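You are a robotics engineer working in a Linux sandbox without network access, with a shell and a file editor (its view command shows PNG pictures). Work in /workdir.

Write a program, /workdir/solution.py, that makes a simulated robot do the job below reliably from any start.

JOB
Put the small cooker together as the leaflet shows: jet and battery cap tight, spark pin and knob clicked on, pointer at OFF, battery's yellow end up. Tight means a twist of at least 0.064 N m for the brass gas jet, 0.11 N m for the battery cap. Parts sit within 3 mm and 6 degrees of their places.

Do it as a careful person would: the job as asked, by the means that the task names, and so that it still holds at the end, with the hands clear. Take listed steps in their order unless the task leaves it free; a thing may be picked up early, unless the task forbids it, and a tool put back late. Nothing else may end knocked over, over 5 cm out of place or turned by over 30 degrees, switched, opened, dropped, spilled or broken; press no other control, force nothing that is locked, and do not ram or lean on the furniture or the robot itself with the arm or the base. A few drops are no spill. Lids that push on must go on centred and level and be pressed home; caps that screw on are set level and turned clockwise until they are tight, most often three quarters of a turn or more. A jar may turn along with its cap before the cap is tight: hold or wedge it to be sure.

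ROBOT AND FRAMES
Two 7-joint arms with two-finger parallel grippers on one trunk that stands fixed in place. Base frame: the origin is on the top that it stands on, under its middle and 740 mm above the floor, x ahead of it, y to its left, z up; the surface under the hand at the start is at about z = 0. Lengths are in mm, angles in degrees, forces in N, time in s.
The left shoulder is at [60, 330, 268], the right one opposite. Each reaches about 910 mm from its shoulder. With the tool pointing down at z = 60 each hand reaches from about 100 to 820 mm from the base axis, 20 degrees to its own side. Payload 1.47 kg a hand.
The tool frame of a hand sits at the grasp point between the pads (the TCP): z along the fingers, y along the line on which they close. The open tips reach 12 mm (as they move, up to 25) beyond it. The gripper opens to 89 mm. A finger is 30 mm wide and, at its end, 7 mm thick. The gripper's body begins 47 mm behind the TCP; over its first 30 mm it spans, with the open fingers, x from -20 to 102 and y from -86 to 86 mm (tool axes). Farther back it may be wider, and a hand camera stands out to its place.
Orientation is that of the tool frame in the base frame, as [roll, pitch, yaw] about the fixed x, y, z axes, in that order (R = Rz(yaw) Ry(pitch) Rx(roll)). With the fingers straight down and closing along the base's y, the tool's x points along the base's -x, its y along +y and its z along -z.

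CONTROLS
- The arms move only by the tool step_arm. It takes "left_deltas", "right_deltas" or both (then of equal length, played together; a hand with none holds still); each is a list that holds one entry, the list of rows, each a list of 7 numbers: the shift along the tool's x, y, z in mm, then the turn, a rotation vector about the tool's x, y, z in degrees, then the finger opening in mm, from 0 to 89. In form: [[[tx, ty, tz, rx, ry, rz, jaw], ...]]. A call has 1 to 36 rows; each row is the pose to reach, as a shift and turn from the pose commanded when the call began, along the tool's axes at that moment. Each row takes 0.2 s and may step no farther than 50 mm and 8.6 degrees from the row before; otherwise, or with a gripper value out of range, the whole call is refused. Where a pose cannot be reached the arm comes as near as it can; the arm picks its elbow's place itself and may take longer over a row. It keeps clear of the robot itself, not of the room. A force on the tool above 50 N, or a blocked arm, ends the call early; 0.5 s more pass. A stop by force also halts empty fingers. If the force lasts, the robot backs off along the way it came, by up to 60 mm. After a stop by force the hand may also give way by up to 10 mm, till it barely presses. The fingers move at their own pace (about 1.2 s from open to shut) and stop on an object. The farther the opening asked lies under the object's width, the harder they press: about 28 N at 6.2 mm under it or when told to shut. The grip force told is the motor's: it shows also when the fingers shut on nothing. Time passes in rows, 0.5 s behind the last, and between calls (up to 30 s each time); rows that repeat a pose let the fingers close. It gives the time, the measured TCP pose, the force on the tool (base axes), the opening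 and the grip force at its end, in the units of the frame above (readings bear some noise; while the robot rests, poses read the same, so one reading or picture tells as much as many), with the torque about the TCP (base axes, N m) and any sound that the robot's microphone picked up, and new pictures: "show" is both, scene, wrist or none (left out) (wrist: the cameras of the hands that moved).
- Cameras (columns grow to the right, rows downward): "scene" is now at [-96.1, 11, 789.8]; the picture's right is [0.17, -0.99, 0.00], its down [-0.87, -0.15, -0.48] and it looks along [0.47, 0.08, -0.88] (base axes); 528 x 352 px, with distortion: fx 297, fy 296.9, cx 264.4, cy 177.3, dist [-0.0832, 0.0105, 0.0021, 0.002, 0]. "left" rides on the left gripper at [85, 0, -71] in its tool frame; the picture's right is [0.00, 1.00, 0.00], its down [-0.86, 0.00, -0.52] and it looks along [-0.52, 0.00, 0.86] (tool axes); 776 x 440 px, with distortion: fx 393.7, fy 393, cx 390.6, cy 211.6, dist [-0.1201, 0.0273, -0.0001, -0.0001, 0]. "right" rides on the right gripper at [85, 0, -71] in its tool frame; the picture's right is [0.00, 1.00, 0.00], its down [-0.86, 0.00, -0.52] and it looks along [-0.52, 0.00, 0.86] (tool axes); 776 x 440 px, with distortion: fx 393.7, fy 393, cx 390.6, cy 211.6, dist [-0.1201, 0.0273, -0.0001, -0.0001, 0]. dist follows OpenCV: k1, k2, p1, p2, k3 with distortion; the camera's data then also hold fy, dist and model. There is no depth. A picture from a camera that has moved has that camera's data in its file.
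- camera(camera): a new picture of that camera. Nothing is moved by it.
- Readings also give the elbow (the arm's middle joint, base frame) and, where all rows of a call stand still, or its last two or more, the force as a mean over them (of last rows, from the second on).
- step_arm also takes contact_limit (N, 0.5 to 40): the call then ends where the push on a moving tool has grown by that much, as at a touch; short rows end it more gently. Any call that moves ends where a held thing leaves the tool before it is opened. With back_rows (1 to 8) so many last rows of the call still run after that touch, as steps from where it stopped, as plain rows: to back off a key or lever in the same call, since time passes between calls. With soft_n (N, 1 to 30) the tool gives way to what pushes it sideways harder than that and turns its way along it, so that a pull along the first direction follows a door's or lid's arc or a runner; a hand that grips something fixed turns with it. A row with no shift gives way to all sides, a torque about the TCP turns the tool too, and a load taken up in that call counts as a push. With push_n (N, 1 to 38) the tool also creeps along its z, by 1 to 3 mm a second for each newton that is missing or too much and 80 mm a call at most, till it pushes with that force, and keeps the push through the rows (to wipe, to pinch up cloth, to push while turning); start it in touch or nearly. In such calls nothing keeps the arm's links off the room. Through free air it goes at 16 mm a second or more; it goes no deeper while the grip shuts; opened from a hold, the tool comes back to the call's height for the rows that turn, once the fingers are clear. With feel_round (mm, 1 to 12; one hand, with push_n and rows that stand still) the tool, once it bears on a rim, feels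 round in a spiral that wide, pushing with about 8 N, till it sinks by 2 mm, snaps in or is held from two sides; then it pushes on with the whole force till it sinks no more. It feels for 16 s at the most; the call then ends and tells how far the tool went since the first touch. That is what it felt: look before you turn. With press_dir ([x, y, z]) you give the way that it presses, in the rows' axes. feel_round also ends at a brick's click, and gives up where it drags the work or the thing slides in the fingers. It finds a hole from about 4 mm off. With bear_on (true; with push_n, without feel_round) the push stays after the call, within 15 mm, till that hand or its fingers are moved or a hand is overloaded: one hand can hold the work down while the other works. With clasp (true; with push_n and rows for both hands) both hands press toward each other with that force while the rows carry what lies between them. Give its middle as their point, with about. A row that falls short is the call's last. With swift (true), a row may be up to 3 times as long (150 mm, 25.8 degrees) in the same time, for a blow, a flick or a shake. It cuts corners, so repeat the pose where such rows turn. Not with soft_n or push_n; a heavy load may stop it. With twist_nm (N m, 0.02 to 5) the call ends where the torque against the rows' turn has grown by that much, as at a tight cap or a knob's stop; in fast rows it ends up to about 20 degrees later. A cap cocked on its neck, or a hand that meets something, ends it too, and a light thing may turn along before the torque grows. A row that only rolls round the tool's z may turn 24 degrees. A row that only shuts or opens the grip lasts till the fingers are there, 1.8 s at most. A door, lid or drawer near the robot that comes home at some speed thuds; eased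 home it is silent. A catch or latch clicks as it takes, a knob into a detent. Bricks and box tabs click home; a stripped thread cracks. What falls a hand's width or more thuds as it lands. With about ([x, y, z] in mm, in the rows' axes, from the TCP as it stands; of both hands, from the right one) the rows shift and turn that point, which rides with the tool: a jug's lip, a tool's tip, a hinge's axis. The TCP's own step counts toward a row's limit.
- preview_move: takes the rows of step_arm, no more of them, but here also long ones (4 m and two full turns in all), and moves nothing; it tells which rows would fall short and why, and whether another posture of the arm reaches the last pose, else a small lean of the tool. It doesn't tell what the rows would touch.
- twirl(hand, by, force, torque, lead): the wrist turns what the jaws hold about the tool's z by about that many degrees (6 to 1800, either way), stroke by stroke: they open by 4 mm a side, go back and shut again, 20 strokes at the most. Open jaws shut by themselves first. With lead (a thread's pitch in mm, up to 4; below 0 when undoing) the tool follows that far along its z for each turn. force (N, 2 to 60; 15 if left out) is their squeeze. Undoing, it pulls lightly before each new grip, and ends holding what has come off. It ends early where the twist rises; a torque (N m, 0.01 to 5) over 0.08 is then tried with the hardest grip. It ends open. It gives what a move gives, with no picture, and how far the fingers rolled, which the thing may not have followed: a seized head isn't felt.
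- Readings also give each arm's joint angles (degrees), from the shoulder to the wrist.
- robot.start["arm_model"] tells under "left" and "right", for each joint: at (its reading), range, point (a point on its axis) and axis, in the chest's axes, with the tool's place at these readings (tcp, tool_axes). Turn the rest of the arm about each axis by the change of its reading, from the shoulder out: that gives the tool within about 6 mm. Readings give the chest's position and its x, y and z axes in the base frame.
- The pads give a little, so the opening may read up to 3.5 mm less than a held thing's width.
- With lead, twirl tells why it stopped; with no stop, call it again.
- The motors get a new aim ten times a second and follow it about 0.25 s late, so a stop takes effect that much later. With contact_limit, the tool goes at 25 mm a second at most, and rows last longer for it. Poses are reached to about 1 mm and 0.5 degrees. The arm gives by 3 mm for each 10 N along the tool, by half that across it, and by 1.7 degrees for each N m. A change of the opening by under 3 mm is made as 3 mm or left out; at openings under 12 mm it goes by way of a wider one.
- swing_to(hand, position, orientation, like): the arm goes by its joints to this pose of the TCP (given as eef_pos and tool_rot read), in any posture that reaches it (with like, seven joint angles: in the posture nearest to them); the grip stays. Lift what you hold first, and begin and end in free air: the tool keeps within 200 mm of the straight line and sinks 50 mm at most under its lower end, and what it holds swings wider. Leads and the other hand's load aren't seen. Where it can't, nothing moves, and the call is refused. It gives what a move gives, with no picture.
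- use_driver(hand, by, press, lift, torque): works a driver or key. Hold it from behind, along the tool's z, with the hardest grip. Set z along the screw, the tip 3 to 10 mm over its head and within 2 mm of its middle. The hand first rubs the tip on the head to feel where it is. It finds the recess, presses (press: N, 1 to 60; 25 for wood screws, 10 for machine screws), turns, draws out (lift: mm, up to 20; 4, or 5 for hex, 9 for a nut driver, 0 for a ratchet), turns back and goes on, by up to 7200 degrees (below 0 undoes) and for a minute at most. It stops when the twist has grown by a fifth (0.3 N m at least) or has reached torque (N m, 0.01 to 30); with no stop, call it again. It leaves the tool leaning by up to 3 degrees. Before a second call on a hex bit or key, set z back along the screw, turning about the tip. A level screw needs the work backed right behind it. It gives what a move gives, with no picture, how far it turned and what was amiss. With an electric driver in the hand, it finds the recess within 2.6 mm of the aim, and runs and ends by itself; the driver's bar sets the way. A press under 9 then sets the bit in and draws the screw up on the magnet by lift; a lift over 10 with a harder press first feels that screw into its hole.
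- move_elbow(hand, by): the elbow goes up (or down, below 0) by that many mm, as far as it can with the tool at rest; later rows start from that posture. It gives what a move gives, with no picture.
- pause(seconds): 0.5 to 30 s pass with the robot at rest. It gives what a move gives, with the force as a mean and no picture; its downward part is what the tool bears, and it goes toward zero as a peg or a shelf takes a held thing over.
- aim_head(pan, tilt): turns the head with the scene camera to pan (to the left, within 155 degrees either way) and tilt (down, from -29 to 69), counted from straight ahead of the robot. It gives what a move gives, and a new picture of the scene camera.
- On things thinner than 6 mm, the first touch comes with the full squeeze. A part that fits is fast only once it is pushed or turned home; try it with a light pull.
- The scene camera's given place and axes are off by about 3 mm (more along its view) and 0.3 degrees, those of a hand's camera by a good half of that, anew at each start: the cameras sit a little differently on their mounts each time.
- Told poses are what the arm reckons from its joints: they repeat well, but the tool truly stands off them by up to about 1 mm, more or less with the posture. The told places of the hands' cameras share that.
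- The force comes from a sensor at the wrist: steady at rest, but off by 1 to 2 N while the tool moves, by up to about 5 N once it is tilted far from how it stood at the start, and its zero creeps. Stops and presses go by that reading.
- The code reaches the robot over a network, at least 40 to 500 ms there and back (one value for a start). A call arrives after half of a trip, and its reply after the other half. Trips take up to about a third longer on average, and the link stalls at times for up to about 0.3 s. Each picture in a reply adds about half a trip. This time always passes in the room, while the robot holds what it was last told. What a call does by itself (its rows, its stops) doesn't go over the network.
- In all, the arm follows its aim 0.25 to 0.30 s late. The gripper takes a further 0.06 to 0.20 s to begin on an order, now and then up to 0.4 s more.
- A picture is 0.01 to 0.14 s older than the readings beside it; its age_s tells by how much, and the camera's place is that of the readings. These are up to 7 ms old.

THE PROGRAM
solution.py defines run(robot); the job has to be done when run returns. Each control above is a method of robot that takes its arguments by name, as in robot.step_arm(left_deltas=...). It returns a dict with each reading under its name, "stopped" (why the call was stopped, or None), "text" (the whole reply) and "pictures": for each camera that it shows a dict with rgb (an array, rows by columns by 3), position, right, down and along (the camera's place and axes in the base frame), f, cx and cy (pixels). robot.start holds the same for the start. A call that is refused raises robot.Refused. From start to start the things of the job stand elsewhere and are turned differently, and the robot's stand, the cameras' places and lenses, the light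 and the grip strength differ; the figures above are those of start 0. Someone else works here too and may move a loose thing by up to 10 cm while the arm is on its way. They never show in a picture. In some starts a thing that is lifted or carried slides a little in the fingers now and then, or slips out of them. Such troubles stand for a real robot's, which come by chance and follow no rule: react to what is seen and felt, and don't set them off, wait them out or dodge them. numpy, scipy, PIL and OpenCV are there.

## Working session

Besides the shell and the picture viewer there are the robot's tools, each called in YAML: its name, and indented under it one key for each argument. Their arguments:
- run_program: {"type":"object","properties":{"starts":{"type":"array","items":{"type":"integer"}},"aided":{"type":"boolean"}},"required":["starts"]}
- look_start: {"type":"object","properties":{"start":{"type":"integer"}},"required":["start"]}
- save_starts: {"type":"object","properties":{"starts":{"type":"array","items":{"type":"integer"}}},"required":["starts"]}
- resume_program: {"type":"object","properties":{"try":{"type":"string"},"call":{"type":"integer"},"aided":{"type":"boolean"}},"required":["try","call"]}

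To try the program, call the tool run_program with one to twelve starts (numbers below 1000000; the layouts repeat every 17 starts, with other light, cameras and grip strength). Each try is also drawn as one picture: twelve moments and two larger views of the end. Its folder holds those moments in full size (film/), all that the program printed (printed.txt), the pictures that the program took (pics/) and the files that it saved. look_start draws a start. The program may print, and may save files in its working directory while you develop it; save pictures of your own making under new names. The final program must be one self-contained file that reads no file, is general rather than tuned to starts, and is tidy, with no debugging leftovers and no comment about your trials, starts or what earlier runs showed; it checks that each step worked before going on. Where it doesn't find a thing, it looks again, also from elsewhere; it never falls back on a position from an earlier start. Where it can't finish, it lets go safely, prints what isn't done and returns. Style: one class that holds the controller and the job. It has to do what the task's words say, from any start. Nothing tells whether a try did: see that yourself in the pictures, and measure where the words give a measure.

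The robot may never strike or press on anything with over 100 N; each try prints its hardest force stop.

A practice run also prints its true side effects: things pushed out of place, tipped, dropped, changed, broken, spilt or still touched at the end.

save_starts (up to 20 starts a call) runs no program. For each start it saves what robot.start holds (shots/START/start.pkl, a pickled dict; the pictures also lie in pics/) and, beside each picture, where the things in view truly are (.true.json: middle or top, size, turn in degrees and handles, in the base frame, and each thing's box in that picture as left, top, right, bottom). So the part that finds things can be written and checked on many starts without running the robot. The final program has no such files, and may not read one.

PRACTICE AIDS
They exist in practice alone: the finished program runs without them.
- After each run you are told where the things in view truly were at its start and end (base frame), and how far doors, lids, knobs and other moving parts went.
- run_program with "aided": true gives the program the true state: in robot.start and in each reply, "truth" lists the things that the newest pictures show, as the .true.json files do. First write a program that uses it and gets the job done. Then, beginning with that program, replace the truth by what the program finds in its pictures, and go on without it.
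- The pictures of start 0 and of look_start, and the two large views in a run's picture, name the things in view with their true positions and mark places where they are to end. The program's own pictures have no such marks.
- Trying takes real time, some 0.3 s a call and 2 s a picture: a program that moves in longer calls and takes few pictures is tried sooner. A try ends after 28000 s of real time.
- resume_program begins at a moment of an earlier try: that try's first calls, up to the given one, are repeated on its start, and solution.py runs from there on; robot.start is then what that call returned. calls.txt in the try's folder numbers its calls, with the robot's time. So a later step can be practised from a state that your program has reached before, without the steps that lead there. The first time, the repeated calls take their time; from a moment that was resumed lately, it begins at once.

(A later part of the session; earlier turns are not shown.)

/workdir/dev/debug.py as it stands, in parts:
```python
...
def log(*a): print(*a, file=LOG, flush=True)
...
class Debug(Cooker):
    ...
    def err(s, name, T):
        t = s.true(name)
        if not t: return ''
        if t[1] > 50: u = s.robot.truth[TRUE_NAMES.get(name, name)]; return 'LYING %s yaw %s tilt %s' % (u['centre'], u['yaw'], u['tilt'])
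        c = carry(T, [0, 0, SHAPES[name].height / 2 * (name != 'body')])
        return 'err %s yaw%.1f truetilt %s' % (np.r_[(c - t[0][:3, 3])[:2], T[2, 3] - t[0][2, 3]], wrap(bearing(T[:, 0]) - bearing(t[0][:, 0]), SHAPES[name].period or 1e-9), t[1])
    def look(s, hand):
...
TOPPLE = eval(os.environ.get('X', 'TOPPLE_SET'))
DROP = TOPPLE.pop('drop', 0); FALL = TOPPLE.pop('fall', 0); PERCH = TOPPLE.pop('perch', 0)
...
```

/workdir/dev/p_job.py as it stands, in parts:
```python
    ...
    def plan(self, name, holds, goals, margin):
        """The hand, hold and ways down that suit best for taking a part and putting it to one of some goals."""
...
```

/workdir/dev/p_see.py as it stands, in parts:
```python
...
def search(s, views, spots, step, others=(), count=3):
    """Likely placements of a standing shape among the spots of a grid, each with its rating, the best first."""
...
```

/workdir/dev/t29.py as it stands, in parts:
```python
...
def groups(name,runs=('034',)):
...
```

```bash
cd /workdir/dev; ./lg 58 313 "flame ring" 44 all | grep -v "see \|look" ; cd ../runs; python3 - <<'E'
import glob,re
from collections import Counter
c=Counter()
for f in glob.glob('/workdir/runs/0[345]*/log.txt'):
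    if int(f.split('/')[-2][:3]) not in (38,40,41,43,44,45,50,52,58): continue
    L=open(f).read().split('\n'); plan=None
    for i,l in enumerate(L):
        m=re.match(r'  plan (.*?) (lies)? m .* lean (\d+)',l)
        if m: plan=(m.group(1),m.group(2),m.group(3))
        if re.match(r'  grip .* True',l) and not plan[1]:
            nxt=[x for x in L[i+1:i+30] if re.match(r'  (held|see|plan|look_at|enter|home)',x)]
            c[plan[0],plan[2],nxt[0].split()[0] if nxt else '']+=1
for k in sorted(c): print(k,c[k],end='; ')
E
```

```text
STEP flame ring call 157 real 346
 plan flame ring m 0.8 to [318.3 103.9 83.9] left [9. 0. 31.6] lean 12 cost 447 1.9s
 #158 t277 l swing [279.8 384.6 173.9] yaw-173 tilt12 F [0.4 0.1 -0.3] Tz-0.02 w88.8 [-14 -36 1 156 0 72 -6] 
 #159 t278 l [280.1 384.3 173.9] yaw-173 tilt12 F [0.2 0.3 -0.1] Tz-0.01 w66.7 
 #161 t281 l [260.2 382.9 82.5] yaw-173 tilt12 F [0.2 0.4 0.1] Tz0.00 w66.7 
 #163 t284 l [250.3 381. 37. ] yaw-173 tilt12 F [0.2 0.1 0.2] Tz-0.02 w66.7 {cl6} [-14 -20 1 173 -2 40 -5] 
 #165 t286 l [250.5 381. 37.2] yaw-173 tilt12 F [0. 0.1 0.5] Tz0.00 w57.8 [-14 -20 1 173 -2 40 -5] 
 grip flame ring True
 #166 t288 l [251.2 381.4 53. ] yaw-173 tilt12 F [0.5 0.2 -0.2] Tz-0.01 w44.9 {cl10} STOP e held thing left the tool; the commanded pose is now the me
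 #167 t290 l [251.2 381.4 53. ] yaw-173 tilt12 F [0.6 0.3 -0.4] Tz0.00 w66.7 
 #168 t291 l [255.5 382.1 73.1] yaw-173 tilt12 F [0.2 0.6 -0.4] Tz0.01 w66.7 
 #169 t293 l [279.8 383.9 190.3] yaw-173 tilt12 F [0. 0.2 -0.4] Tz-0.01 w66.7 
 #170 t294 l [279.8 384. 190.3] yaw-173 tilt12 F [0. 0.1 -0.3] Tz-0.01 w88.8 
 plan flame ring m 0.8 to [318.3 103.9 83.9] left [9. 0. 31.6] lean 12 cost 442 1.5s
 #172 t297 l swing [280.1 384.3 174. ] yaw-173 tilt12 F [0. 0.4 0.3] Tz0.00 w88.8 [-13 -36 1 156 -1 72 -5] 
 #173 t299 l [280. 384.2 173.9] yaw-173 tilt12 F [0. 0.3 0.1] Tz0.00 w66.7 
 #175 t301 l [260.2 381.3 82.5] yaw-173 tilt12 F [0.5 0.2 0.1] Tz-0.01 w66.7 
 #177 t305 l [250.5 379.9 36.7] yaw-173 tilt12 F [0.1 0.3 -0.3] Tz0.00 w66.7 {cl6} [-14 -20 0 173 -2 40 -4] 
 #179 t308 l [250.6 379.9 36.9] yaw-173 tilt12 F [-0.1 0.5 0. ] Tz0.01 w57.1 [-14 -20 0 173 -2 40 -4] 
 grip flame ring True
 #180 t309 l [251.2 380.3 53.5] yaw-173 tilt12 F [0.4 0.4 0.2] Tz-0.01 w55.1 {cl10} [-14 -25 0 172 -2 45 -5] 
 #181 t310 l [252.1 380.4 57. ] yaw-173 tilt12 F [0.5 0.4 0.3] Tz0.00 w5.3 STOP e held thing left the tool; the commanded pose is now the measured one
 #182 t312 l [252.1 380.4 56.9] yaw-173 tilt12 F [0.4 0.3 0.2] Tz0.00 w66.7 
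 #183 t313 l [256.1 380.7 77. ] yaw-173 tilt12 F [0.3 0.7 0. ] Tz0.01 w66.7 
 #184 t315 l [279.8 383.7 190.2] yaw-173 tilt12 F [0.3 0.4 0. ] Tz-0.01 w66.7 
 #185 t316 l [279.9 383.7 190.2] yaw-173 tilt12 F [0.3 0.3 0. ] Tz0.00 w88.8 
 plan flame ring m 0.8 to [318.3 103.9 83.9] left [9. 0. 31.6] lean 12 cost 442 1.5s
 #187 t319 l swing [280.8 382.9 174. ] yaw-173 tilt12 F [0.1 0.4 0. ] Tz0.00 w88.8 [-14 -36 2 156 0 72 -6] 
('battery', '0', 'held') 45; ('battery', '0', 'see') 6; ('battery cap', '0', 'held') 17; ('battery cap', '0', 'see') 2; ('battery cap', '12', 'held') 20; ('battery cap', '12', 'see') 2; ('battery cap', '22', 'held') 10; ('battery cap', '22', 'see') 2; ('burner cup', '0', 'held') 27; ('burner cup', '0', 'see') 2; ('burner cup', '12', 'held') 11; ('burner cup', '12', 'see') 4; ('burner cup', '22', 'held') 16; ('collar', '0', 'held') 25; ('collar', '12', 'held') 15; ('collar', '22', 'held') 2; ('crown', '0', 'held') 36; ('crown', '0', 'see') 3; ('crown', '12', 'held') 13; ('crown', '12', 'see') 1; ('drip ring', '0', 'held') 53; ('drip ring', '0', 'see') 2; ('flame ring', '0', 'held') 46; ('flame ring', '0', 'see') 1; ('flame ring', '12', 'held') 3; ('flame ring', '12', 'see') 2; ('flame ring', '22', 'held') 3; ('jet', '0', 'held') 43; ('jet', '0', 'see') 4; ('jet', '12', 'held') 5; ('jet', '12', 'see') 2; ('jet', '22', 'held') 1; ('knob', '0', 'held') 43; ('pot stand', '0', 'held') 50; ('pot stand', '0', 'see') 3; ('spark pin', '0', 'held') 48; ('spark pin', '0', 'see') 6; 
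```

```bash
cd /workdir/runs; python3 - <<'E'
import glob,re
n=0
for f in sorted(glob.glob('/workdir/runs/0[345]*/log.txt')):
    r=int(f.split('/')[-2][:3])
    if r<33: continue
    L=open(f).read().split('\n'); plan=None
    for i,l in enumerate(L):
        m=re.match(r'  plan (.*?) (lies)? m .* lean (\d+)',l)
        if m: plan=(m.group(1),m.group(2),m.group(3))
        if re.match(r'  grip .* True',l) and plan and not plan[1]:
            n+=1
            nxt=[(k,x) for k,x in enumerate(L[i+1:i+30]) if re.match(r'  (held|see|plan|look_at|enter|home|TOPPLE|FALL|HANDOVER|DROP)',x)]
            if nxt and nxt[0][1].split()[0] in ('see','plan','look_at'):
                ws=[re.search(r'\[ *\S+ +\S+ +(\S+) *\].* w(\S+)',x) for x in L[i-1:i+1+min(4,nxt[0][0])]]
                left=any('left the tool' in x for x in L[i:i+1+nxt[0][0]])
                print(f.split('/')[-2],plan[0],plan[2],'LEFT'*left,' '.join('z%s/w%s'%w.groups() for w in ws if w))
print(n)
E
```

```text
038_start104 pot stand 0 LEFT z69./w4.8 z85.2/w4.8 z171.6/w0.0 z171.6/w16.8 z192./w16.8
038_start111 flame ring 0 LEFT z31.9/w58.0 z47.5/w56.4 z52.2/w17.7 z52.1/w66.9 z72.2/w66.9
038_start118 drip ring 0 LEFT z33.1/w5.6 z49.7/w5.6 z169.3/w2.8 z169.4/w0.0
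040_start120 drip ring 0 LEFT z33./w5.9 z49.1/w5.9 z169./w0.0 z169.2/w14.1 z189.7/w14.1
040_start127 pot stand 0 LEFT z69./w4.9 z85.2/w4.9 z184.7/w0.0 z184.7/w16.7 z184.6/w88.7
047_start210 pot stand 0 LEFT z68.3/w4.8 z84.4/w4.8 z158.8/w0.0 z158.6/w16.6 z178.6/w16.6
047_start212 flame ring 0 LEFT z35./w57.6 z51.3/w57.6 z124.7/w12.8 z124.6/w66.6 z144.8/w66.6
047_start218 drip ring 0 LEFT z33.6/w4.4 z49.5/w4.4 z141.2/w0.0 z140.4/w14.1 z161.3/w14.1
047_start218 crown 0 LEFT z37.4/w37.2 z52.9/w37.2 z118.1/w8.0 z118.1/w46.4 z138./w46.4
048_start225 battery cap 0  z112.8/w32.9 z112.5/w48.8 z111.9/w48.8 z111.5/w48.4 z111.2/w48.4
048_start232 burner cup 0 LEFT z54.5/w58.0 z69.9/w28.8 z70./w66.8 z89.7/w66.8 z190.4/w66.8
048_start232 flame ring 0 LEFT z35.1/w56.4 z51.7/w56.4 z123.9/w18.0 z123.8/w66.0 z143.7/w66.0
048_start232 battery cap 0  z113.2/w32.8 z112.8/w48.8 z112.6/w48.8 z112.7/w48.8 z113./w48.8
049_start242 burner cup 0 LEFT z54.2/w57.4 z70.2/w57.4 z154.9/w12.5 z154.9/w66.9 z174.9/w66.9
050_start261 pot stand 0 LEFT z68.6/w4.8 z85.4/w4.8 z164.4/w0.0 z164.4/w16.6 z184.9/w16.6
050_start265 crown 0 LEFT z37.2/w37.7 z52.8/w37.7 z155.7/w0.0 z155.4/w46.6 z175.8/w46.6
052_start3421 crown 12 LEFT z39./w37.2 z54.8/w37.2 z132.7/w6.5 z132.7/w46.0 z152.9/w46.0
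052_start3421 crown 0 LEFT z37.3/w38.0 z53.3/w5.3 z53.1/w46.0 z73.4/w46.0 z189.7/w46.0
057_start306 burner cup 0 LEFT z100.5/w56.8 z116.6/w56.0 z120.7/w14.0 z120.5/w66.8 z141.2/w66.8
058_start313 flame ring 12 LEFT z37.2/w57.8 z53./w44.9 z53./w66.7 z73.1/w66.7 z190.3/w66.7
058_start313 flame ring 12 LEFT z36.9/w57.1 z53.5/w55.1 z57./w5.3 z56.9/w66.7 z77./w66.7
058_start316 crown 0 LEFT z37.6/w37.6 z53.2/w21.6 z53.2/w46.8 z73.4/w46.8 z190.4/w46.8
1074
```

run_program:
  starts: [317,319,320,321]
  aided: true

```text
start 317: the program ran to its end; ended at 535 s after 284 calls; force stops 0; side effects: none; picture: runs/059_start317/film.png
truly, at the start (base frame, mm): small cooker body middle [315.0, -132.0, 45.0], turned -89.0 degrees; burner cup middle [132.0, 184.0, 21.0], turned -163.0 degrees; drip ring middle [412.0, -417.0, 10.0], turned -103.0 degrees; brass flame ring middle [230.0, 289.0, 15.0], turned -102.0 degrees; burner crown middle [253.0, 108.0, 13.0], turned -90.0 degrees; round pot stand middle [398.0, 190.0, 29.0], turned -90.0 degrees; knob collar middle [259.0, -381.0, 9.0], turned -94.0 degrees; ignition battery middle [432.0, -551.0, 29.0], turned -94.0 degrees; brass gas jet middle [292.0, -541.0, 14.0], turned 86.0 degrees; spark pin middle [362.0, -546.0, 26.0], turned 86.0 degrees; flame knob middle [279.0, -467.0, 18.0], turned -168.0 degrees; battery cap middle [228.0, -536.0, 17.0], turned 86.0 degrees; leaflet middle [628.0, -104.0, 133.0], turned -89.0 degrees; burner tray middle [353.0, 190.0, 7.0], turned -90.0 degrees; fittings tray middle [338.0, -459.0, 9.0], turned -94.0 degrees
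truly, at the end (base frame, mm): small cooker body middle [315.0, -132.0, 45.0], turned -89.0 degrees; burner cup middle [315.0, -75.0, 71.0], turned 142.0 degrees; drip ring middle [314.0, -74.0, 76.0], turned -13.0 degrees; brass flame ring middle [315.0, -75.0, 94.0], turned -28.0 degrees; burner crown middle [315.0, -74.0, 105.0], turned -92.0 degrees; round pot stand middle [313.0, -74.0, 95.0], turned -89.0 degrees; knob collar middle [265.0, -216.0, 75.0], turned -107.0 degrees; brass gas jet middle [292.0, -541.0, 14.0], turned 86.0 degrees; flame knob middle [279.0, -467.0, 18.0], turned -168.0 degrees; battery cap middle [228.0, -536.0, 17.0], turned 86.0 degrees; fittings tray middle [338.0, -459.0, 9.0], turned -94.0 degrees; burner tray middle [353.0, 190.0, 7.0], turned -90.0 degrees
burner cup tries 2 felt 0
drip ring tries 2 felt 0
done 6 calls 284 elbow gap 395 fold 172 real 449

start 319: the program ran to its end; ended at 638 s after 404 calls; force stops 0; side effects: none; picture: runs/059_start319/film.png
truly, at the start (base frame, mm): small cooker body middle [237.0, -111.0, 45.0], turned 174.0 degrees; burner cup middle [202.0, 342.0, 21.0], turned -89.0 degrees; drip ring middle [403.0, -415.0, 10.0], turned -118.0 degrees; brass flame ring middle [49.0, 194.0, 10.0], turned 169.0 degrees; burner crown middle [253.0, 108.0, 13.0], turned -90.0 degrees; round pot stand middle [398.0, 190.0, 29.0], turned -90.0 degrees; knob collar middle [262.0, -364.0, 9.0], turned 20.0 degrees; ignition battery middle [441.0, -541.0, 29.0], turned -91.0 degrees; brass gas jet middle [301.0, -538.0, 14.0], turned 89.0 degrees; spark pin middle [371.0, -540.0, 26.0], turned 89.0 degrees; flame knob middle [258.0, -462.0, 18.0], turned -41.0 degrees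; battery cap middle [236.0, -536.0, 17.0], turned 89.0 degrees; leaflet middle [629.0, -113.0, 133.0], turned -89.0 degrees; fittings tray middle [344.0, -454.0, 9.0], turned -91.0 degrees; burner tray middle [353.0, 190.0, 7.0], turned -90.0 degrees
truly, at the end (base frame, mm): small cooker body middle [237.0, -111.0, 45.0], turned 174.0 degrees; burner cup middle [295.0, -117.0, 71.0], turned -51.0 degrees; drip ring middle [295.0, -117.0, 76.0], turned -29.0 degrees; brass flame ring middle [295.0, -117.0, 94.0], turned 48.0 degrees; burner crown middle [295.0, -117.0, 105.0], turned -96.0 degrees; round pot stand middle [296.0, -116.0, 95.0], turned -96.0 degrees; knob collar middle [161.0, -51.0, 75.0], turned -158.0 degrees; ignition battery middle [441.0, -541.0, 29.0], turned -91.0 degrees; spark pin middle [371.0, -540.0, 26.0], turned 89.0 degrees; flame knob middle [258.0, -462.0, 18.0], turned -41.0 degrees; battery cap middle [236.0, -536.0, 17.0], turned 89.0 degrees; fittings tray middle [344.0, -454.0, 9.0], turned -91.0 degrees; burner tray middle [353.0, 190.0, 7.0], turned -90.0 degrees
drip ring tries 2 felt 0
flame ring tries 2 felt 0
collar tries 2 felt 0
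pot stand tries 2 felt 0
done 6 calls 404 elbow gap 270 fold 178 real 560

start 320: the program ran to its end; ended at 496 s after 277 calls; force stops 0; side effects: none; picture: runs/059_start320/film.png
truly, at the start (base frame, mm): small cooker body middle [357.0, 166.0, 45.0], turned 97.0 degrees; burner cup middle [85.0, 641.0, 21.0], turned 64.0 degrees; drip ring middle [408.0, -126.0, 10.0], turned -90.0 degrees; brass flame ring middle [62.0, 506.0, 10.0], turned -178.0 degrees; burner crown middle [253.0, 408.0, 13.0], turned -90.0 degrees; round pot stand middle [398.0, 490.0, 29.0], turned -90.0 degrees; knob collar middle [289.0, -90.0, 9.0], turned 48.0 degrees; ignition battery middle [454.0, -241.0, 29.0], turned -90.0 degrees; spark pin middle [384.0, -242.0, 26.0], turned 90.0 degrees; flame knob middle [231.0, -178.0, 18.0], turned 108.0 degrees; battery cap middle [249.0, -242.0, 17.0], turned 90.0 degrees; leaflet middle [626.0, 173.0, 133.0], turned -89.0 degrees; fittings tray middle [353.0, -157.0, 9.0], turned -90.0 degrees; burner tray middle [353.0, 490.0, 7.0], turned -90.0 degrees
truly, at the end (base frame, mm): small cooker body middle [357.0, 166.0, 45.0], turned 97.0 degrees; burner cup middle [364.0, 109.0, 71.0], turned 52.0 degrees; drip ring middle [365.0, 110.0, 76.0], turned -74.0 degrees; brass flame ring middle [365.0, 109.0, 94.0], turned 65.0 degrees; burner crown middle [366.0, 109.0, 105.0], turned -116.0 degrees; round pot stand middle [364.0, 111.0, 95.0], turned -84.0 degrees; knob collar middle [399.0, 255.0, 75.0], turned 124.0 degrees; ignition battery middle [454.0, -241.0, 29.0], turned -90.0 degrees; brass gas jet middle [314.0, -242.0, 14.0], turned 90.0 degrees; spark pin middle [384.0, -242.0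, 26.0], turned 90.0 degrees; flame knob middle [231.0, -178.0, 18.0], turned 108.0 degrees; battery cap middle [249.0, -242.0, 17.0], turned 90.0 degrees; burner tray middle [353.0, 490.0, 7.0], turned -90.0 degrees; fittings tray middle [353.0, -157.0, 9.0], turned -90.0 degrees; leaflet middle [626.0, 173.0, 133.0], turned -89.0 degrees
pot stand tries 2 felt 0
done 6 calls 277 elbow gap 134 fold 178 real 426

start 321: the program ran to its end; ended at 514 s after 296 calls; force stops 0; side effects: none; picture: runs/059_start321/film.png
truly, at the start (base frame, mm): small cooker body middle [277.0, 29.0, 45.0], turned -179.0 degrees; burner cup middle [142.0, 420.0, 21.0], turned -5.0 degrees; drip ring middle [419.0, -249.0, 10.0], turned -93.0 degrees; brass flame ring middle [261.0, 464.0, 14.0], turned 67.0 degrees; burner crown middle [253.0, 308.0, 13.0], turned -90.0 degrees; round pot stand middle [398.0, 390.0, 29.0], turned -90.0 degrees; knob collar middle [281.0, -200.0, 9.0], turned -93.0 degrees; ignition battery middle [458.0, -366.0, 29.0], turned -93.0 degrees; brass gas jet middle [318.0, -359.0, 14.0], turned 87.0 degrees; spark pin middle [388.0, -362.0, 26.0], turned 87.0 degrees; flame knob middle [249.0, -263.0, 18.0], turned 173.0 degrees; fittings tray middle [362.0, -276.0, 9.0], turned -93.0 degrees; leaflet middle [624.0, 100.0, 133.0], turned -92.0 degrees; burner tray middle [353.0, 390.0, 7.0], turned -90.0 degrees
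truly, at the end (base frame, mm): small cooker body middle [277.0, 29.0, 45.0], turned -179.0 degrees; burner cup middle [334.0, 30.0, 71.0], turned 0.0 degrees; drip ring middle [335.0, 31.0, 76.0], turned -31.0 degrees; brass flame ring middle [334.0, 30.0, 94.0], turned 30.0 degrees; burner crown middle [334.0, 31.0, 105.0], turned -93.0 degrees; round pot stand middle [334.0, 31.0, 95.0], turned -179.0 degrees; knob collar middle [194.0, 79.0, 75.0], turned -80.0 degrees; ignition battery middle [458.0, -366.0, 29.0], turned -93.0 degrees; brass gas jet middle [318.0, -359.0, 14.0], turned 87.0 degrees; spark pin middle [388.0, -362.0, 26.0], turned 87.0 degrees; flame knob middle [249.0, -263.0, 18.0], turned 173.0 degrees; battery cap middle [253.0, -356.0, 17.0], turned 87.0 degrees; burner tray middle [353.0, 390.0, 7.0], turned -90.0 degrees; fittings tray middle [362.0, -276.0, 9.0], turned -93.0 degrees; leaflet middle [624.0, 100.0, 133.0], turned -92.0 degrees
flame ring tries 2 felt 0
pot stand tries 2 felt 0
done 6 calls 296 elbow gap 168 fold 178 real 454
```

```bash
cd /workdir/runs; grep "  home " 059_start*/log.txt | sed 's/  */ /g; s/yaw-\?0\.0 //; s/truetilt/tt/; s/059_start//; s/.log.txt//' | cut -c1-120 | grep -v "True.*tt 0"; cd ../dev; mkdir -p bak59; cp p_*.py debug.py bak59/; ./mk
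```

```text
317: home drip ring False 0.43 [ 0. -0. 0. -0. 0. 0.] err [-3.7 1.2 1. ] tt 3
317: home drip ring False 0.39 [ 0. -0. 0. -0. 0. 0.] err [-3.7 1.2 1. ] tt 3
319: home drip ring False 0.38 [ 0. 0. 0. 0. -0. 0.] err [-1.2 2.2 0.9] tt 2
319: home drip ring False 0.38 [ 0. 0. 0. 0. -0. 0.] err [-1.2 2.2 0.9] tt 2
319: home flame ring False 0.41 [0. 0. 0. 0. 0. 0.] err [ 0.4 -0.5 1. ] tt 6
319: home flame ring False 0.32 [0. 0. 0. 0. 0. 0.] err [ 0.4 -0.5 1. ] tt 6
319: home collar False 0.25 [ 0. 0. -0. 0. 0. 0.] err [0. 2.6 1.8] tt 13
319: home collar False 0.22 [ 0. 0. -0. 0. 0. 0.] err [0. 2.6 1.8] tt 13
319: home pot stand False 0.20 [-0. 0. 0. -0. -0. -0.] err [-4.5 -2.4 1.8] yaw0.6 tt 5
319: home pot stand False 0.22 [-0. 0. 0. -0. -0. -0.] err [-4.5 -2.4 1.8] yaw0.6 tt 5
320: home pot stand False 0.25 [ 0. 0. -0. -0. -0. -0.] err [-0.3 -3. 0. ] yaw0.6 tt 0
320: home pot stand False 0.25 [ 0. 0. -0. -0. -0. -0.] err [-0.3 -3. 0. ] yaw0.6 tt 0
321: home burner cup True 0.24 [ 2.4 0.2 -0. 0. -0. 0. ] err [ 0.9 -6. 4. ] tt 14
321: home flame ring False 0.26 [ 0. -0. 0. -0. -0. 0.] err [ 2. -0.3 1. ] tt 8
321: home flame ring False 0.22 [ 0. -0. 0. -0. -0. 0.] err [ 2. -0.3 1. ] tt 8
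321: home pot stand False 0.16 [ 0. -0. 0. -0. 0. 0.] err [ 2.8 -4.1 2.8] yaw-0.7 tt 5
321: home pot stand False 0.20 [ 0. -0. 0. -0. 0. 0.] err [ 2.8 -4.1 2.8] yaw-0.7 tt 5
```

run_program:
  starts: [323,324,325,326,327,328,329,330,331,332,333,334]
  aided: true

```text
start 323: the program ran to its end; ended at 1075 s after 438 calls; force stops 0; side effects: none; picture: runs/060_start323/film.png
truly, at the start (base frame, mm): small cooker body middle [281.0, 83.0, 45.0], turned -87.0 degrees; burner cup middle [224.0, 508.0, 25.0], turned -26.0 degrees; drip ring middle [380.0, -249.0, 10.0], turned -102.0 degrees; brass flame ring middle [222.0, 401.0, 14.0], turned 79.0 degrees; burner crown middle [238.0, 327.0, 13.0], turned -92.0 degrees; round pot stand middle [386.0, 403.0, 29.0], turned -92.0 degrees; knob collar middle [223.0, -148.0, 9.0], turned -176.0 degrees; ignition battery middle [400.0, -371.0, 29.0], turned -102.0 degrees; brass gas jet middle [263.0, -341.0, 14.0], turned 78.0 degrees; spark pin middle [332.0, -356.0, 26.0], turned 78.0 degrees; flame knob middle [235.0, -258.0, 18.0], turned -52.0 degrees; battery cap middle [200.0, -328.0, 17.0], turned 78.0 degrees; leaflet middle [621.0, 71.0, 133.0], turned -87.0 degrees; fittings tray middle [320.0, -267.0, 9.0], turned -102.0 degrees; burner tray middle [341.0, 405.0, 7.0], turned -92.0 degrees
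truly, at the end (base frame, mm): small cooker body middle [281.0, 82.0, 45.0], turned -87.0 degrees; burner cup middle [278.0, 139.0, 71.0], turned -177.0 degrees; drip ring middle [279.0, 139.0, 76.0], turned -44.0 degrees; brass flame ring middle [278.0, 139.0, 94.0], turned 139.0 degrees; burner crown middle [279.0, 139.0, 105.0], turned 28.0 degrees; round pot stand middle [279.0, 140.0, 95.0], turned -87.0 degrees; knob collar middle [233.0, -3.0, 75.0], turned -131.0 degrees; spark pin middle [316.0, 141.0, 72.0], turned -158.0 degrees; flame knob middle [233.0, -3.0, 93.0], turned -87.0 degrees; battery cap middle [340.0, 2.0, 83.0], turned -159.0 degrees; burner tray middle [341.0, 405.0, 7.0], turned -92.0 degrees; fittings tray middle [320.0, -267.0, 9.0], turned -102.0 degrees
done 11 calls 438 elbow gap 137 fold 179 real 1097

start 324: the program ran to its end; ended at 907 s after 416 calls; force stops 0; side effects: none; picture: runs/060_start324/film.png
truly, at the start (base frame, mm): small cooker body middle [282.0, 131.0, 45.0], turned -84.0 degrees; burner cup middle [161.0, 584.0, 21.0], turned -49.0 degrees; drip ring middle [334.0, -160.0, 10.0], turned -87.0 degrees; brass flame ring middle [181.0, 435.0, 14.0], turned 69.0 degrees; burner crown middle [203.0, 358.0, 13.0], turned -90.0 degrees; round pot stand middle [348.0, 440.0, 29.0], turned -90.0 degrees; knob collar middle [195.0, -115.0, 9.0], turned -81.0 degrees; ignition battery middle [385.0, -272.0, 29.0], turned -87.0 degrees; spark pin middle [315.0, -276.0, 26.0], turned 93.0 degrees; flame knob middle [196.0, -206.0, 18.0], turned -37.0 degrees; leaflet middle [576.0, 82.0, 133.0], turned -89.0 degrees; fittings tray middle [281.0, -192.0, 9.0], turned -87.0 degrees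; burner tray middle [303.0, 440.0, 7.0], turned -90.0 degrees
truly, at the end (base frame, mm): small cooker body middle [282.0, 131.0, 45.0], turned -84.0 degrees; burner cup middle [277.0, 188.0, 71.0], turned 176.0 degrees; drip ring middle [276.0, 189.0, 76.0], turned -103.0 degrees; brass flame ring middle [276.0, 189.0, 94.0], turned 55.0 degrees; burner crown middle [276.0, 189.0, 105.0], turned -135.0 degrees; round pot stand middle [277.0, 189.0, 95.0], turned -175.0 degrees; spark pin middle [313.0, 192.0, 72.0], turned -152.0 degrees; battery cap middle [344.0, 54.0, 83.0], turned 63.0 degrees; burner tray middle [303.0, 440.0, 7.0], turned -90.0 degrees; fittings tray middle [281.0, -192.0, 9.0], turned -87.0 degrees
done 11 calls 416 elbow gap 139 fold 176 real 1045

start 325: the program ran to its end; ended at 842 s after 415 calls; force stops 0; side effects: none; picture: runs/060_start325/film.png
truly, at the start (base frame, mm): small cooker body middle [303.0, 30.0, 45.0], turned -12.0 degrees; drip ring middle [408.0, -260.0, 10.0], turned -90.0 degrees; brass flame ring middle [235.0, 361.0, 14.0], turned -80.0 degrees; burner crown middle [247.0, 288.0, 13.0], turned -80.0 degrees; round pot stand middle [376.0, 393.0, 29.0], turned -80.0 degrees; knob collar middle [232.0, -213.0, 9.0], turned 165.0 degrees; ignition battery middle [453.0, -375.0, 29.0], turned -90.0 degrees; brass gas jet middle [313.0, -375.0, 14.0], turned 90.0 degrees; spark pin middle [383.0, -375.0, 26.0], turned 90.0 degrees; flame knob middle [238.0, -297.0, 18.0], turned -106.0 degrees; battery cap middle [248.0, -375.0, 17.0], turned 90.0 degrees; leaflet middle [627.0, 60.0, 133.0], turned -91.0 degrees; fittings tray middle [353.0, -290.0, 9.0], turned -90.0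 degrees; burner tray middle [332.0, 386.0, 7.0], turned -80.0 degrees
truly, at the end (base frame, mm): small cooker body middle [302.0, 29.0, 45.0], turned -12.0 degrees; burner cup middle [246.0, 41.0, 71.0], turned -44.0 degrees; drip ring middle [247.0, 41.0, 76.0], turned -46.0 degrees; brass flame ring middle [246.0, 41.0, 94.0], turned 175.0 degrees; burner crown middle [245.0, 41.0, 105.0], turned -80.0 degrees; round pot stand middle [246.0, 40.0, 95.0], turned 168.0 degrees; knob collar middle [372.0, -39.0, 75.0], turned -146.0 degrees; spark pin middle [254.0, 78.0, 72.0], turned 143.0 degrees; flame knob middle [372.0, -38.0, 93.0], turned -12.0 degrees; battery cap middle [394.0, 66.0, 83.0], turned 94.0 degrees; burner tray middle [332.0, 386.0, 7.0], turned -80.0 degrees; fittings tray middle [353.0, -290.0, 9.0], turned -90.0 degrees
drip ring tries 4 felt 0
done 11 calls 415 elbow gap 224 fold 174 real 1000

start 326: the program ran to its end; ended at 745 s after 369 calls; force stops 0; side effects: none; picture: runs/060_start326/film.png
truly, at the start (base frame, mm): small cooker body middle [285.0, -123.0, 45.0], turned -93.0 degrees; burner cup middle [132.0, 210.0, 21.0], turned 166.0 degrees; drip ring middle [385.0, -428.0, 10.0], turned -96.0 degrees; brass flame ring middle [218.0, 339.0, 12.0], turned 40.0 degrees; burner crown middle [253.0, 108.0, 13.0], turned -90.0 degrees; round pot stand middle [398.0, 190.0, 29.0], turned -90.0 degrees; knob collar middle [249.0, -372.0, 9.0], turned -96.0 degrees; ignition battery middle [418.0, -546.0, 29.0], turned -96.0 degrees; brass gas jet middle [279.0, -533.0, 14.0], turned 84.0 degrees; spark pin middle [349.0, -540.0, 26.0], turned 84.0 degrees; flame knob middle [241.0, -454.0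, 18.0], turned -46.0 degrees; battery cap middle [214.0, -527.0, 17.0], turned 84.0 degrees; leaflet middle [616.0, -114.0, 133.0], turned -90.0 degrees; burner tray middle [353.0, 190.0, 7.0], turned -90.0 degrees; fittings tray middle [327.0, -452.0, 9.0], turned -96.0 degrees
truly, at the end (base frame, mm): small cooker body middle [285.0, -124.0, 45.0], turned -93.0 degrees; burner cup middle [288.0, -67.0, 71.0], turned -134.0 degrees; drip ring middle [288.0, -67.0, 76.0], turned -6.0 degrees; brass flame ring middle [289.0, -67.0, 94.0], turned -94.0 degrees; burner crown middle [289.0, -67.0, 105.0], turned -120.0 degrees; round pot stand middle [289.0, -66.0, 95.0], turned -94.0 degrees; knob collar middle [228.0, -202.0, 75.0], turned -125.0 degrees; spark pin middle [326.0, -68.0, 72.0], turned -140.0 degrees; flame knob middle [228.0, -203.0, 93.0], turned -93.0 degrees; battery cap middle [335.0, -209.0, 83.0], turned 129.0 degrees; fittings tray middle [327.0, -452.0, 9.0], turned -96.0 degrees; burner tray middle [353.0, 190.0, 7.0], turned -90.0 degrees
done 11 calls 369 elbow gap 326 fold 178 real 916

start 327: the program ran to its end; ended at 803 s after 396 calls; force stops 0; side effects: none; picture: runs/060_start327/film.png
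truly, at the start (base frame, mm): small cooker body middle [320.0, 66.0, 45.0], turned -93.0 degrees; drip ring middle [408.0, -210.0, 10.0], turned -90.0 degrees; brass flame ring middle [255.0, 412.0, 14.0], turned 26.0 degrees; burner crown middle [253.0, 308.0, 13.0], turned -90.0 degrees; round pot stand middle [398.0, 390.0, 29.0], turned -90.0 degrees; knob collar middle [289.0, -166.0, 9.0], turned -113.0 degrees; ignition battery middle [453.0, -325.0, 29.0], turned -90.0 degrees; brass gas jet middle [313.0, -325.0, 14.0], turned 90.0 degrees; spark pin middle [383.0, -325.0, 26.0], turned 90.0 degrees; flame knob middle [268.0, -250.0, 18.0], turned -40.0 degrees; battery cap middle [248.0, -325.0, 17.0], turned 90.0 degrees; leaflet middle [621.0, 118.0, 133.0], turned -91.0 degrees; burner tray middle [353.0, 390.0, 7.0], turned -90.0 degrees; fittings tray middle [353.0, -240.0, 9.0], turned -90.0 degrees
truly, at the end (base frame, mm): small cooker body middle [320.0, 66.0, 45.0], turned -93.0 degrees; burner cup middle [322.0, 123.0, 71.0], turned -165.0 degrees; drip ring middle [323.0, 123.0, 76.0], turned -60.0 degrees; brass flame ring middle [322.0, 124.0, 94.0], turned -20.0 degrees; burner crown middle [322.0, 123.0, 105.0], turned -105.0 degrees; round pot stand middle [323.0, 123.0, 95.0], turned 177.0 degrees; knob collar middle [264.0, -14.0, 75.0], turned -112.0 degrees; spark pin middle [360.0, 122.0, 72.0], turned -162.0 degrees; flame knob middle [264.0, -14.0, 93.0], turned -93.0 degrees; battery cap middle [371.0, -19.0, 83.0], turned 149.0 degrees; burner tray middle [353.0, 390.0, 7.0], turned -90.0 degrees; fittings tray middle [353.0, -240.0, 9.0], turned -90.0 degrees
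drip ring tries 4 felt 0
slid battery [ 0.4  0.3 -1.5] 3
slid battery [ 1.2  0.2 -0.9] 3
slid battery cap [ 1.5 -0.3 -0.4] 5
done 11 calls 396 elbow gap 168 fold 178 real 950

start 328: the program ran to its end; ended at 790 s after 381 calls; force stops 0; side effects: none; picture: runs/060_start328/film.png
truly, at the start (base frame, mm): small cooker body middle [312.0, 97.0, 45.0], turned -15.0 degrees; burner cup middle [124.0, 553.0, 21.0], turned -43.0 degrees; drip ring middle [387.0, -180.0, 10.0], turned -85.0 degrees; brass flame ring middle [253.0, 432.0, 14.0], turned -90.0 degrees; burner crown middle [253.0, 358.0, 13.0], turned -90.0 degrees; round pot stand middle [398.0, 440.0, 29.0], turned -90.0 degrees; knob collar middle [222.0, -142.0, 9.0], turned 87.0 degrees; ignition battery middle [442.0, -291.0, 29.0], turned -85.0 degrees; brass gas jet middle [302.0, -303.0, 14.0], turned 95.0 degrees; spark pin middle [372.0, -297.0, 26.0], turned 95.0 degrees; flame knob middle [254.0, -255.0, 18.0], turned 13.0 degrees; battery cap middle [238.0, -309.0, 17.0], turned 95.0 degrees; leaflet middle [628.0, 145.0, 133.0], turned -91.0 degrees; fittings tray middle [335.0, -215.0, 9.0], turned -85.0 degrees; burner tray middle [353.0, 440.0, 7.0], turned -90.0 degrees
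truly, at the end (base frame, mm): small cooker body middle [312.0, 97.0, 45.0], turned -15.0 degrees; burner cup middle [257.0, 112.0, 71.0], turned -58.0 degrees; drip ring middle [256.0, 112.0, 76.0], turned -24.0 degrees; brass flame ring middle [257.0, 112.0, 94.0], turned -165.0 degrees; burner crown middle [258.0, 112.0, 105.0], turned 150.0 degrees; round pot stand middle [256.0, 111.0, 95.0], turned -105.0 degrees; knob collar middle [378.0, 24.0, 75.0], turned 148.0 degrees; spark pin middle [267.0, 148.0, 72.0], turned 94.0 degrees; flame knob middle [378.0, 25.0, 93.0], turned -15.0 degrees; battery cap middle [406.0, 128.0, 83.0], turned 68.0 degrees; burner tray middle [353.0, 440.0, 7.0], turned -90.0 degrees; fittings tray middle [335.0, -215.0, 9.0], turned -85.0 degrees; leaflet middle [628.0, 145.0, 133.0], turned -91.0 degrees
done 11 calls 381 elbow gap 141 fold 180 real 952

start 329: the program ran to its end; ended at 755 s after 383 calls; force stops 0; side effects: none; picture: runs/060_start329/film.png
truly, at the start (base frame, mm): small cooker body middle [262.0, 134.0, 45.0], turned -170.0 degrees; burner cup middle [62.0, 485.0, 21.0], turned -150.0 degrees; drip ring middle [408.0, -110.0, 10.0], turned -90.0 degrees; brass flame ring middle [253.0, 482.0, 14.0], turned -90.0 degrees; burner crown middle [253.0, 408.0, 13.0], turned -90.0 degrees; round pot stand middle [398.0, 490.0, 29.0], turned -90.0 degrees; knob collar middle [242.0, -74.0, 9.0], turned -1.0 degrees; ignition battery middle [453.0, -225.0, 29.0], turned -90.0 degrees; brass gas jet middle [313.0, -225.0, 14.0], turned 90.0 degrees; spark pin middle [383.0, -225.0, 26.0], turned 90.0 degrees; flame knob middle [283.0, -152.0, 18.0], turned 39.0 degrees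; battery cap middle [248.0, -225.0, 17.0], turned 90.0 degrees; leaflet middle [618.0, 185.0, 133.0], turned -90.0 degrees; burner tray middle [353.0, 490.0, 7.0], turned -90.0 degrees; fittings tray middle [353.0, -140.0, 9.0], turned -90.0 degrees
truly, at the end (base frame, mm): small cooker body middle [262.0, 134.0, 45.0], turned -170.0 degrees; burner cup middle [319.0, 144.0, 71.0], turned -15.0 degrees; drip ring middle [318.0, 145.0, 76.0], turned -91.0 degrees; brass flame ring middle [318.0, 144.0, 94.0], turned -106.0 degrees; burner crown middle [318.0, 144.0, 105.0], turned -111.0 degrees; round pot stand middle [319.0, 145.0, 95.0], turned -169.0 degrees; knob collar middle [171.0, 170.0, 75.0], turned 59.0 degrees; spark pin middle [325.0, 107.0, 72.0], turned -147.0 degrees; flame knob middle [171.0, 170.0, 93.0], turned -169.0 degrees; battery cap middle [191.0, 65.0, 83.0], turned 49.0 degrees; burner tray middle [353.0, 490.0, 7.0], turned -90.0 degrees; fittings tray middle [353.0, -140.0, 9.0], turned -90.0 degrees; leaflet middle [618.0, 185.0, 133.0], turned -90.0 degrees
done 11 calls 383 elbow gap 135 fold 178 real 920

start 330: the program ran to its end; ended at 773 s after 380 calls; force stops 0; side effects: none; picture: runs/060_start330/film.png
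truly, at the start (base frame, mm): small cooker body middle [261.0, 97.0, 45.0], turned -173.0 degrees; drip ring middle [402.0, -216.0, 10.0], turned -96.0 degrees; brass flame ring middle [253.0, 382.0, 14.0], turned -90.0 degrees; burner crown middle [253.0, 308.0, 13.0], turned -90.0 degrees; round pot stand middle [398.0, 390.0, 29.0], turned -90.0 degrees; knob collar middle [236.0, -148.0, 9.0], turned 135.0 degrees; ignition battery middle [435.0, -335.0, 29.0], turned -96.0 degrees; brass gas jet middle [296.0, -321.0, 14.0], turned 84.0 degrees; spark pin middle [366.0, -328.0, 26.0], turned 84.0 degrees; flame knob middle [260.0, -229.0, 18.0], turned -30.0 degrees; battery cap middle [232.0, -315.0, 17.0], turned 84.0 degrees; fittings tray middle [345.0, -241.0, 9.0], turned -96.0 degrees; leaflet middle [618.0, 85.0, 133.0], turned -90.0 degrees; burner tray middle [353.0, 390.0, 7.0], turned -90.0 degrees
truly, at the end (base frame, mm): small cooker body middle [261.0, 97.0, 45.0], turned -173.0 degrees; burner cup middle [319.0, 104.0, 71.0], turned 79.0 degrees; drip ring middle [318.0, 104.0, 76.0], turned -36.0 degrees; brass flame ring middle [319.0, 104.0, 94.0], turned 134.0 degrees; burner crown middle [319.0, 104.0, 105.0], turned -135.0 degrees; round pot stand middle [318.0, 104.0, 95.0], turned -173.0 degrees; knob collar middle [173.0, 137.0, 75.0], turned 135.0 degrees; spark pin middle [323.0, 67.0, 72.0], turned 168.0 degrees; flame knob middle [173.0, 138.0, 93.0], turned -173.0 degrees; battery cap middle [187.0, 31.0, 83.0], turned 104.0 degrees; burner tray middle [353.0, 390.0, 7.0], turned -90.0 degrees; fittings tray middle [345.0, -241.0, 9.0], turned -96.0 degrees
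jet tries 2 felt 0
slid knob [0.4 0.5 3.8] 0
battery tries 1 felt 5
done 11 calls 380 elbow gap 141 fold 179 real 947

start 331: the program ran to its end; ended at 919 s after 417 calls; force stops 0; side effects: none; picture: runs/060_start331/film.png
truly, at the start (base frame, mm): small cooker body middle [215.0, 16.0, 45.0], turned -86.0 degrees; drip ring middle [332.0, -280.0, 10.0], turned -89.0 degrees; brass flame ring middle [180.0, 342.0, 14.0], turned 150.0 degrees; burner crown middle [200.0, 265.0, 13.0], turned -90.0 degrees; round pot stand middle [344.0, 348.0, 29.0], turned -90.0 degrees; knob collar middle [192.0, -240.0, 9.0], turned -89.0 degrees; ignition battery middle [379.0, -395.0, 29.0], turned -89.0 degrees; brass gas jet middle [239.0, -396.0, 14.0], turned 91.0 degrees; spark pin middle [309.0, -396.0, 26.0], turned 91.0 degrees; flame knob middle [223.0, -306.0, 18.0], turned 100.0 degrees; battery cap middle [174.0, -397.0, 17.0], turned 91.0 degrees; leaflet middle [570.0, -36.0, 133.0], turned -88.0 degrees; fittings tray middle [278.0, -311.0, 9.0], turned -89.0 degrees; burner tray middle [299.0, 348.0, 7.0], turned -90.0 degrees
truly, at the end (base frame, mm): small cooker body middle [215.0, 17.0, 45.0], turned -87.0 degrees; burner cup middle [211.0, 74.0, 71.0], turned 31.0 degrees; drip ring middle [212.0, 74.0, 76.0], turned -89.0 degrees; brass flame ring middle [211.0, 74.0, 94.0], turned 44.0 degrees; burner crown middle [212.0, 74.0, 105.0], turned 135.0 degrees; round pot stand middle [213.0, 74.0, 95.0], turned -87.0 degrees; knob collar middle [168.0, -68.0, 75.0], turned -101.0 degrees; spark pin middle [249.0, 76.0, 72.0], turned -91.0 degrees; flame knob middle [168.0, -69.0, 93.0], turned -86.0 degrees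; battery cap middle [275.0, -62.0, 83.0], turned -178.0 degrees; burner tray middle [299.0, 348.0, 7.0], turned -90.0 degrees; fittings tray middle [278.0, -311.0, 9.0], turned -89.0 degrees
collar tries 1 felt 37
done 11 calls 417 elbow gap 219 fold 176 real 1034

start 332: the program ran to its end; ended at 789 s after 408 calls; force stops 0; side effects: none; picture: runs/060_start332/film.png
truly, at the start (base frame, mm): small cooker body middle [307.0, 177.0, 45.0], turned -7.0 degrees; burner cup middle [62.0, 579.0, 21.0], turned -17.0 degrees; drip ring middle [386.0, -126.0, 10.0], turned -104.0 degrees; brass flame ring middle [106.0, 497.0, 10.0], turned -90.0 degrees; burner crown middle [253.0, 408.0, 13.0], turned -90.0 degrees; round pot stand middle [398.0, 490.0, 29.0], turned -90.0 degrees; knob collar middle [244.0, -54.0, 9.0], turned -149.0 degrees; ignition battery middle [402.0, -249.0, 29.0], turned -104.0 degrees; brass gas jet middle [267.0, -215.0, 14.0], turned 76.0 degrees; spark pin middle [334.0, -232.0, 26.0], turned 76.0 degrees; flame knob middle [251.0, -136.0, 18.0], turned -54.0 degrees; battery cap middle [203.0, -199.0, 17.0], turned 76.0 degrees; burner tray middle [353.0, 490.0, 7.0], turned -90.0 degrees; leaflet middle [619.0, 225.0, 133.0], turned -90.0 degrees; fittings tray middle [326.0, -142.0, 9.0], turned -104.0 degrees
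truly, at the end (base frame, mm): small cooker body middle [307.0, 177.0, 45.0], turned -7.0 degrees; burner cup middle [250.0, 184.0, 71.0], turned -122.0 degrees; drip ring middle [251.0, 184.0, 76.0], turned -164.0 degrees; brass flame ring middle [250.0, 184.0, 94.0], turned 45.0 degrees; burner crown middle [251.0, 184.0, 105.0], turned -135.0 degrees; round pot stand middle [249.0, 184.0, 95.0], turned -97.0 degrees; knob collar middle [383.0, 115.0, 75.0], turned -104.0 degrees; spark pin middle [255.0, 221.0, 72.0], turned 61.0 degrees; flame knob middle [382.0, 115.0, 93.0], turned -7.0 degrees; battery cap middle [396.0, 221.0, 83.0], turned -166.0 degrees; burner tray middle [353.0, 490.0, 7.0], turned -90.0 degrees; fittings tray middle [326.0, -142.0, 9.0], turned -104.0 degrees; leaflet middle [619.0, 225.0, 133.0], turned -90.0 degrees
jet tries 2 felt 0
done 11 calls 408 elbow gap 134 fold 178 real 934

start 333: the program ran to its end; ended at 776 s after 396 calls; force stops 0; side effects: none; picture: runs/060_start333/film.png
truly, at the start (base frame, mm): small cooker body middle [308.0, -127.0, 45.0], turned 22.0 degrees; burner cup middle [253.0, 268.0, 25.0], turned -90.0 degrees; drip ring middle [372.0, -394.0, 10.0], turned 74.0 degrees; brass flame ring middle [87.0, 200.0, 10.0], turned 180.0 degrees; burner crown middle [253.0, 108.0, 13.0], turned -90.0 degrees; round pot stand middle [398.0, 190.0, 29.0], turned -90.0 degrees; knob collar middle [231.0, -370.0, 9.0], turned 102.0 degrees; ignition battery middle [448.0, -531.0, 29.0], turned -92.0 degrees; brass gas jet middle [308.0, -527.0, 14.0], turned 88.0 degrees; spark pin middle [378.0, -529.0, 26.0], turned 88.0 degrees; flame knob middle [224.0, -450.0, 18.0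], turned 49.0 degrees; battery cap middle [243.0, -525.0, 17.0], turned 88.0 degrees; leaflet middle [618.0, -115.0, 133.0], turned -90.0 degrees; burner tray middle [353.0, 190.0, 7.0], turned -90.0 degrees
truly, at the end (base frame, mm): small cooker body middle [307.0, -127.0, 45.0], turned 22.0 degrees; burner cup middle [254.0, -149.0, 71.0], turned -49.0 degrees; drip ring middle [255.0, -149.0, 76.0], turned 72.0 degrees; brass flame ring middle [254.0, -149.0, 94.0], turned -56.0 degrees; burner crown middle [254.0, -149.0, 105.0], turned -74.0 degrees; round pot stand middle [255.0, -148.0, 95.0], turned -158.0 degrees; knob collar middle [403.0, -144.0, 75.0], turned -168.0 degrees; spark pin middle [240.0, -114.0, 72.0], turned -172.0 degrees; flame knob middle [403.0, -144.0, 93.0], turned 22.0 degrees; battery cap middle [363.0, -45.0, 83.0], turned 104.0 degrees; fittings tray middle [350.0, -443.0, 9.0], turned -92.0 degrees; burner tray middle [353.0, 190.0, 7.0], turned -90.0 degrees
jet tries 3 felt 0
slid battery [ 0.5 -0.6 -1.1] 3
slid battery [ 0.9 -0.3 -1. ] 3
done 11 calls 396 elbow gap 338 fold 178 real 941

start 334: the program ran to its end; ended at 768 s after 389 calls; force stops 0; side effects: none; picture: runs/060_start334/film.png
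truly, at the start (base frame, mm): small cooker body middle [315.0, -132.0, 45.0], turned -89.0 degrees; burner cup middle [132.0, 184.0, 21.0], turned -163.0 degrees; drip ring middle [412.0, -417.0, 10.0], turned -103.0 degrees; brass flame ring middle [230.0, 289.0, 15.0], turned -102.0 degrees; burner crown middle [253.0, 108.0, 13.0], turned -90.0 degrees; round pot stand middle [398.0, 190.0, 29.0], turned -90.0 degrees; knob collar middle [259.0, -381.0, 9.0], turned -94.0 degrees; ignition battery middle [432.0, -551.0, 29.0], turned -94.0 degrees; brass gas jet middle [292.0, -541.0, 14.0], turned 86.0 degrees; spark pin middle [362.0, -546.0, 26.0], turned 86.0 degrees; flame knob middle [279.0, -467.0, 18.0], turned -168.0 degrees; battery cap middle [228.0, -536.0, 17.0], turned 86.0 degrees; leaflet middle [628.0, -104.0, 133.0], turned -89.0 degrees; burner tray middle [353.0, 190.0, 7.0], turned -90.0 degrees
truly, at the end (base frame, mm): small cooker body middle [315.0, -133.0, 45.0], turned -89.0 degrees; burner cup middle [314.0, -75.0, 71.0], turned 137.0 degrees; drip ring middle [314.0, -76.0, 76.0], turned -28.0 degrees; brass flame ring middle [315.0, -75.0, 94.0], turned -58.0 degrees; burner crown middle [315.0, -76.0, 105.0], turned -90.0 degrees; round pot stand middle [314.0, -76.0, 95.0], turned -88.0 degrees; knob collar middle [264.0, -216.0, 75.0], turned -106.0 degrees; spark pin middle [352.0, -74.0, 72.0], turned -120.0 degrees; flame knob middle [265.0, -216.0, 93.0], turned -89.0 degrees; battery cap middle [372.0, -214.0, 83.0], turned -170.0 degrees; fittings tray middle [338.0, -459.0, 9.0], turned -94.0 degrees; burner tray middle [353.0, 190.0, 7.0], turned -90.0 degrees
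drip ring tries 2 felt 0
slid pot stand [ 1.2  0.2 20.3] 7
done 11 calls 389 elbow gap 357 fold 172 real 911
```

```bash
cd /workdir/dev; for s in 325 327; do ./lg 60 $s "drip ring" 40 | cut -c1-125 | grep -v "see drip.*True"; done; ./lg 60 331 collar 16| cut -c1-125; grep "home.*False" ../runs/060*/log.txt | cut -c1-150
```

```text
STEP drip ring call 172 real 572
 plan drip ring m 0.8 to [245.8 41.5 70. ] right [-0. -67.5 29.6] lean 0 cost 25 0.6s
 grip drip ring False
 plan drip ring m 2.3 to [245.8 41.5 70. ] right [-0. -67.5 29.6] lean 0 cost 23 0.8s
 see drip ring 0.07 False [408.7 -259.6 4. ] yaw-11.7 err [60.7 -5.6 -0. ] tt 0 [185]
 grip drip ring False
 plan drip ring m 2.3 to [245.8 41.5 70. ] right [-0. 67.5 29.6] lean 0 cost 28 0.8s
 grip drip ring True
 plan drip ring m 2.3 to [245.8 41.5 70. ] right [-0. 67.5 29.6] lean 0 cost 27 1.8s
 grip drip ring True
 held drip ring [-0.3 67.3 29.7] was [0.1 67.5 29.3] lean [0.4 -0. -0.1] err [-0.8 0.9 1. ] tt 1
 held drip ring [-0.4 67.2 29.7] was [-0.3 67.3 29.7] lean [0. 0. 0.] err [-0.4 0.6 0.8] tt 0
 enter drip ring True foot 70.5 calls 1
 home drip ring True 0.64 [0.6 0.4 -0. 0. 0. 0. ] err [-0.9 0.7 0.1] tt 0
STEP drip ring call 171 real 563
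 plan drip ring m 0.8 to [321.9 123.1 70. ] right [-0. 67.5 29.6] lean 0 cost 33 1.0s
 grip drip ring False
 plan drip ring m 2.3 to [321.9 123.1 70. ] right [-0. 67.5 29.6] lean 0 cost 29 2.0s
 grip drip ring False
 plan drip ring m 3.8 to [321.9 123.1 70. ] right [-0. 67.5 29.6] lean 0 cost 29 0.8s
 grip drip ring False
 plan drip ring m 5.3 to [321.9 123.1 70. ] right [-0. 67.5 29.6] lean 0 cost 29 1.2s
 grip drip ring True
 held drip ring [-0. 67.3 31.4] was [0. 67.5 30. ] lean [1.1 -0.1 -0.1] err [0.6 0.8 2.1] tt 1
 held drip ring [-0.1 67.2 31.4] was [-0. 67.3 31.4] lean [0. 0. 0.] err [0.7 0.4 0.9] tt 0
 enter drip ring True foot 69.7 calls 1
 home drip ring True 0.77 [0.2 0.3 -0. 0. 0. 0. ] err [0.1 0.4 0. ] tt 0
STEP collar call 247 real 707
 plan collar m 0.8 to [169.1 -68.5 69.8] right [7.9 0. 25.9] lean 22 cost 509 2.6s
 see collar 0.95 True [191.9 -239.6 3.9] yaw-86.2 err [-0.1 0.4 -0.1] tt 0 [251]
 see collar 0.95 True [191.6 -239.7 3.8] yaw-86.7 err [-0.4 0.3 -0.2] tt 0 [251, 253]
 see collar 0.84 True [191.6 -239.9 3.9] yaw-86.7 err [-0.4 0.1 -0.1] tt 0 [251, 253, 255]
 grip collar True
 held collar [8.8 0. 24.3] was [8. 0. 25.9] lean [0.1 0.1 -0.1] err [1.3 -1.1 1.3] tt 0
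 held collar [8.7 0.1 24.3] was [8.8 0. 24.3] lean [-0. -0. 0.] err [1.1 -0.5 0.5] tt 0
 enter collar True foot 73.1 calls 37
 home collar True 0.88 [0.1 -1.1 0. 0. 0. 0. ] err [-0.3 -0.2 -0.1] tt 0
```

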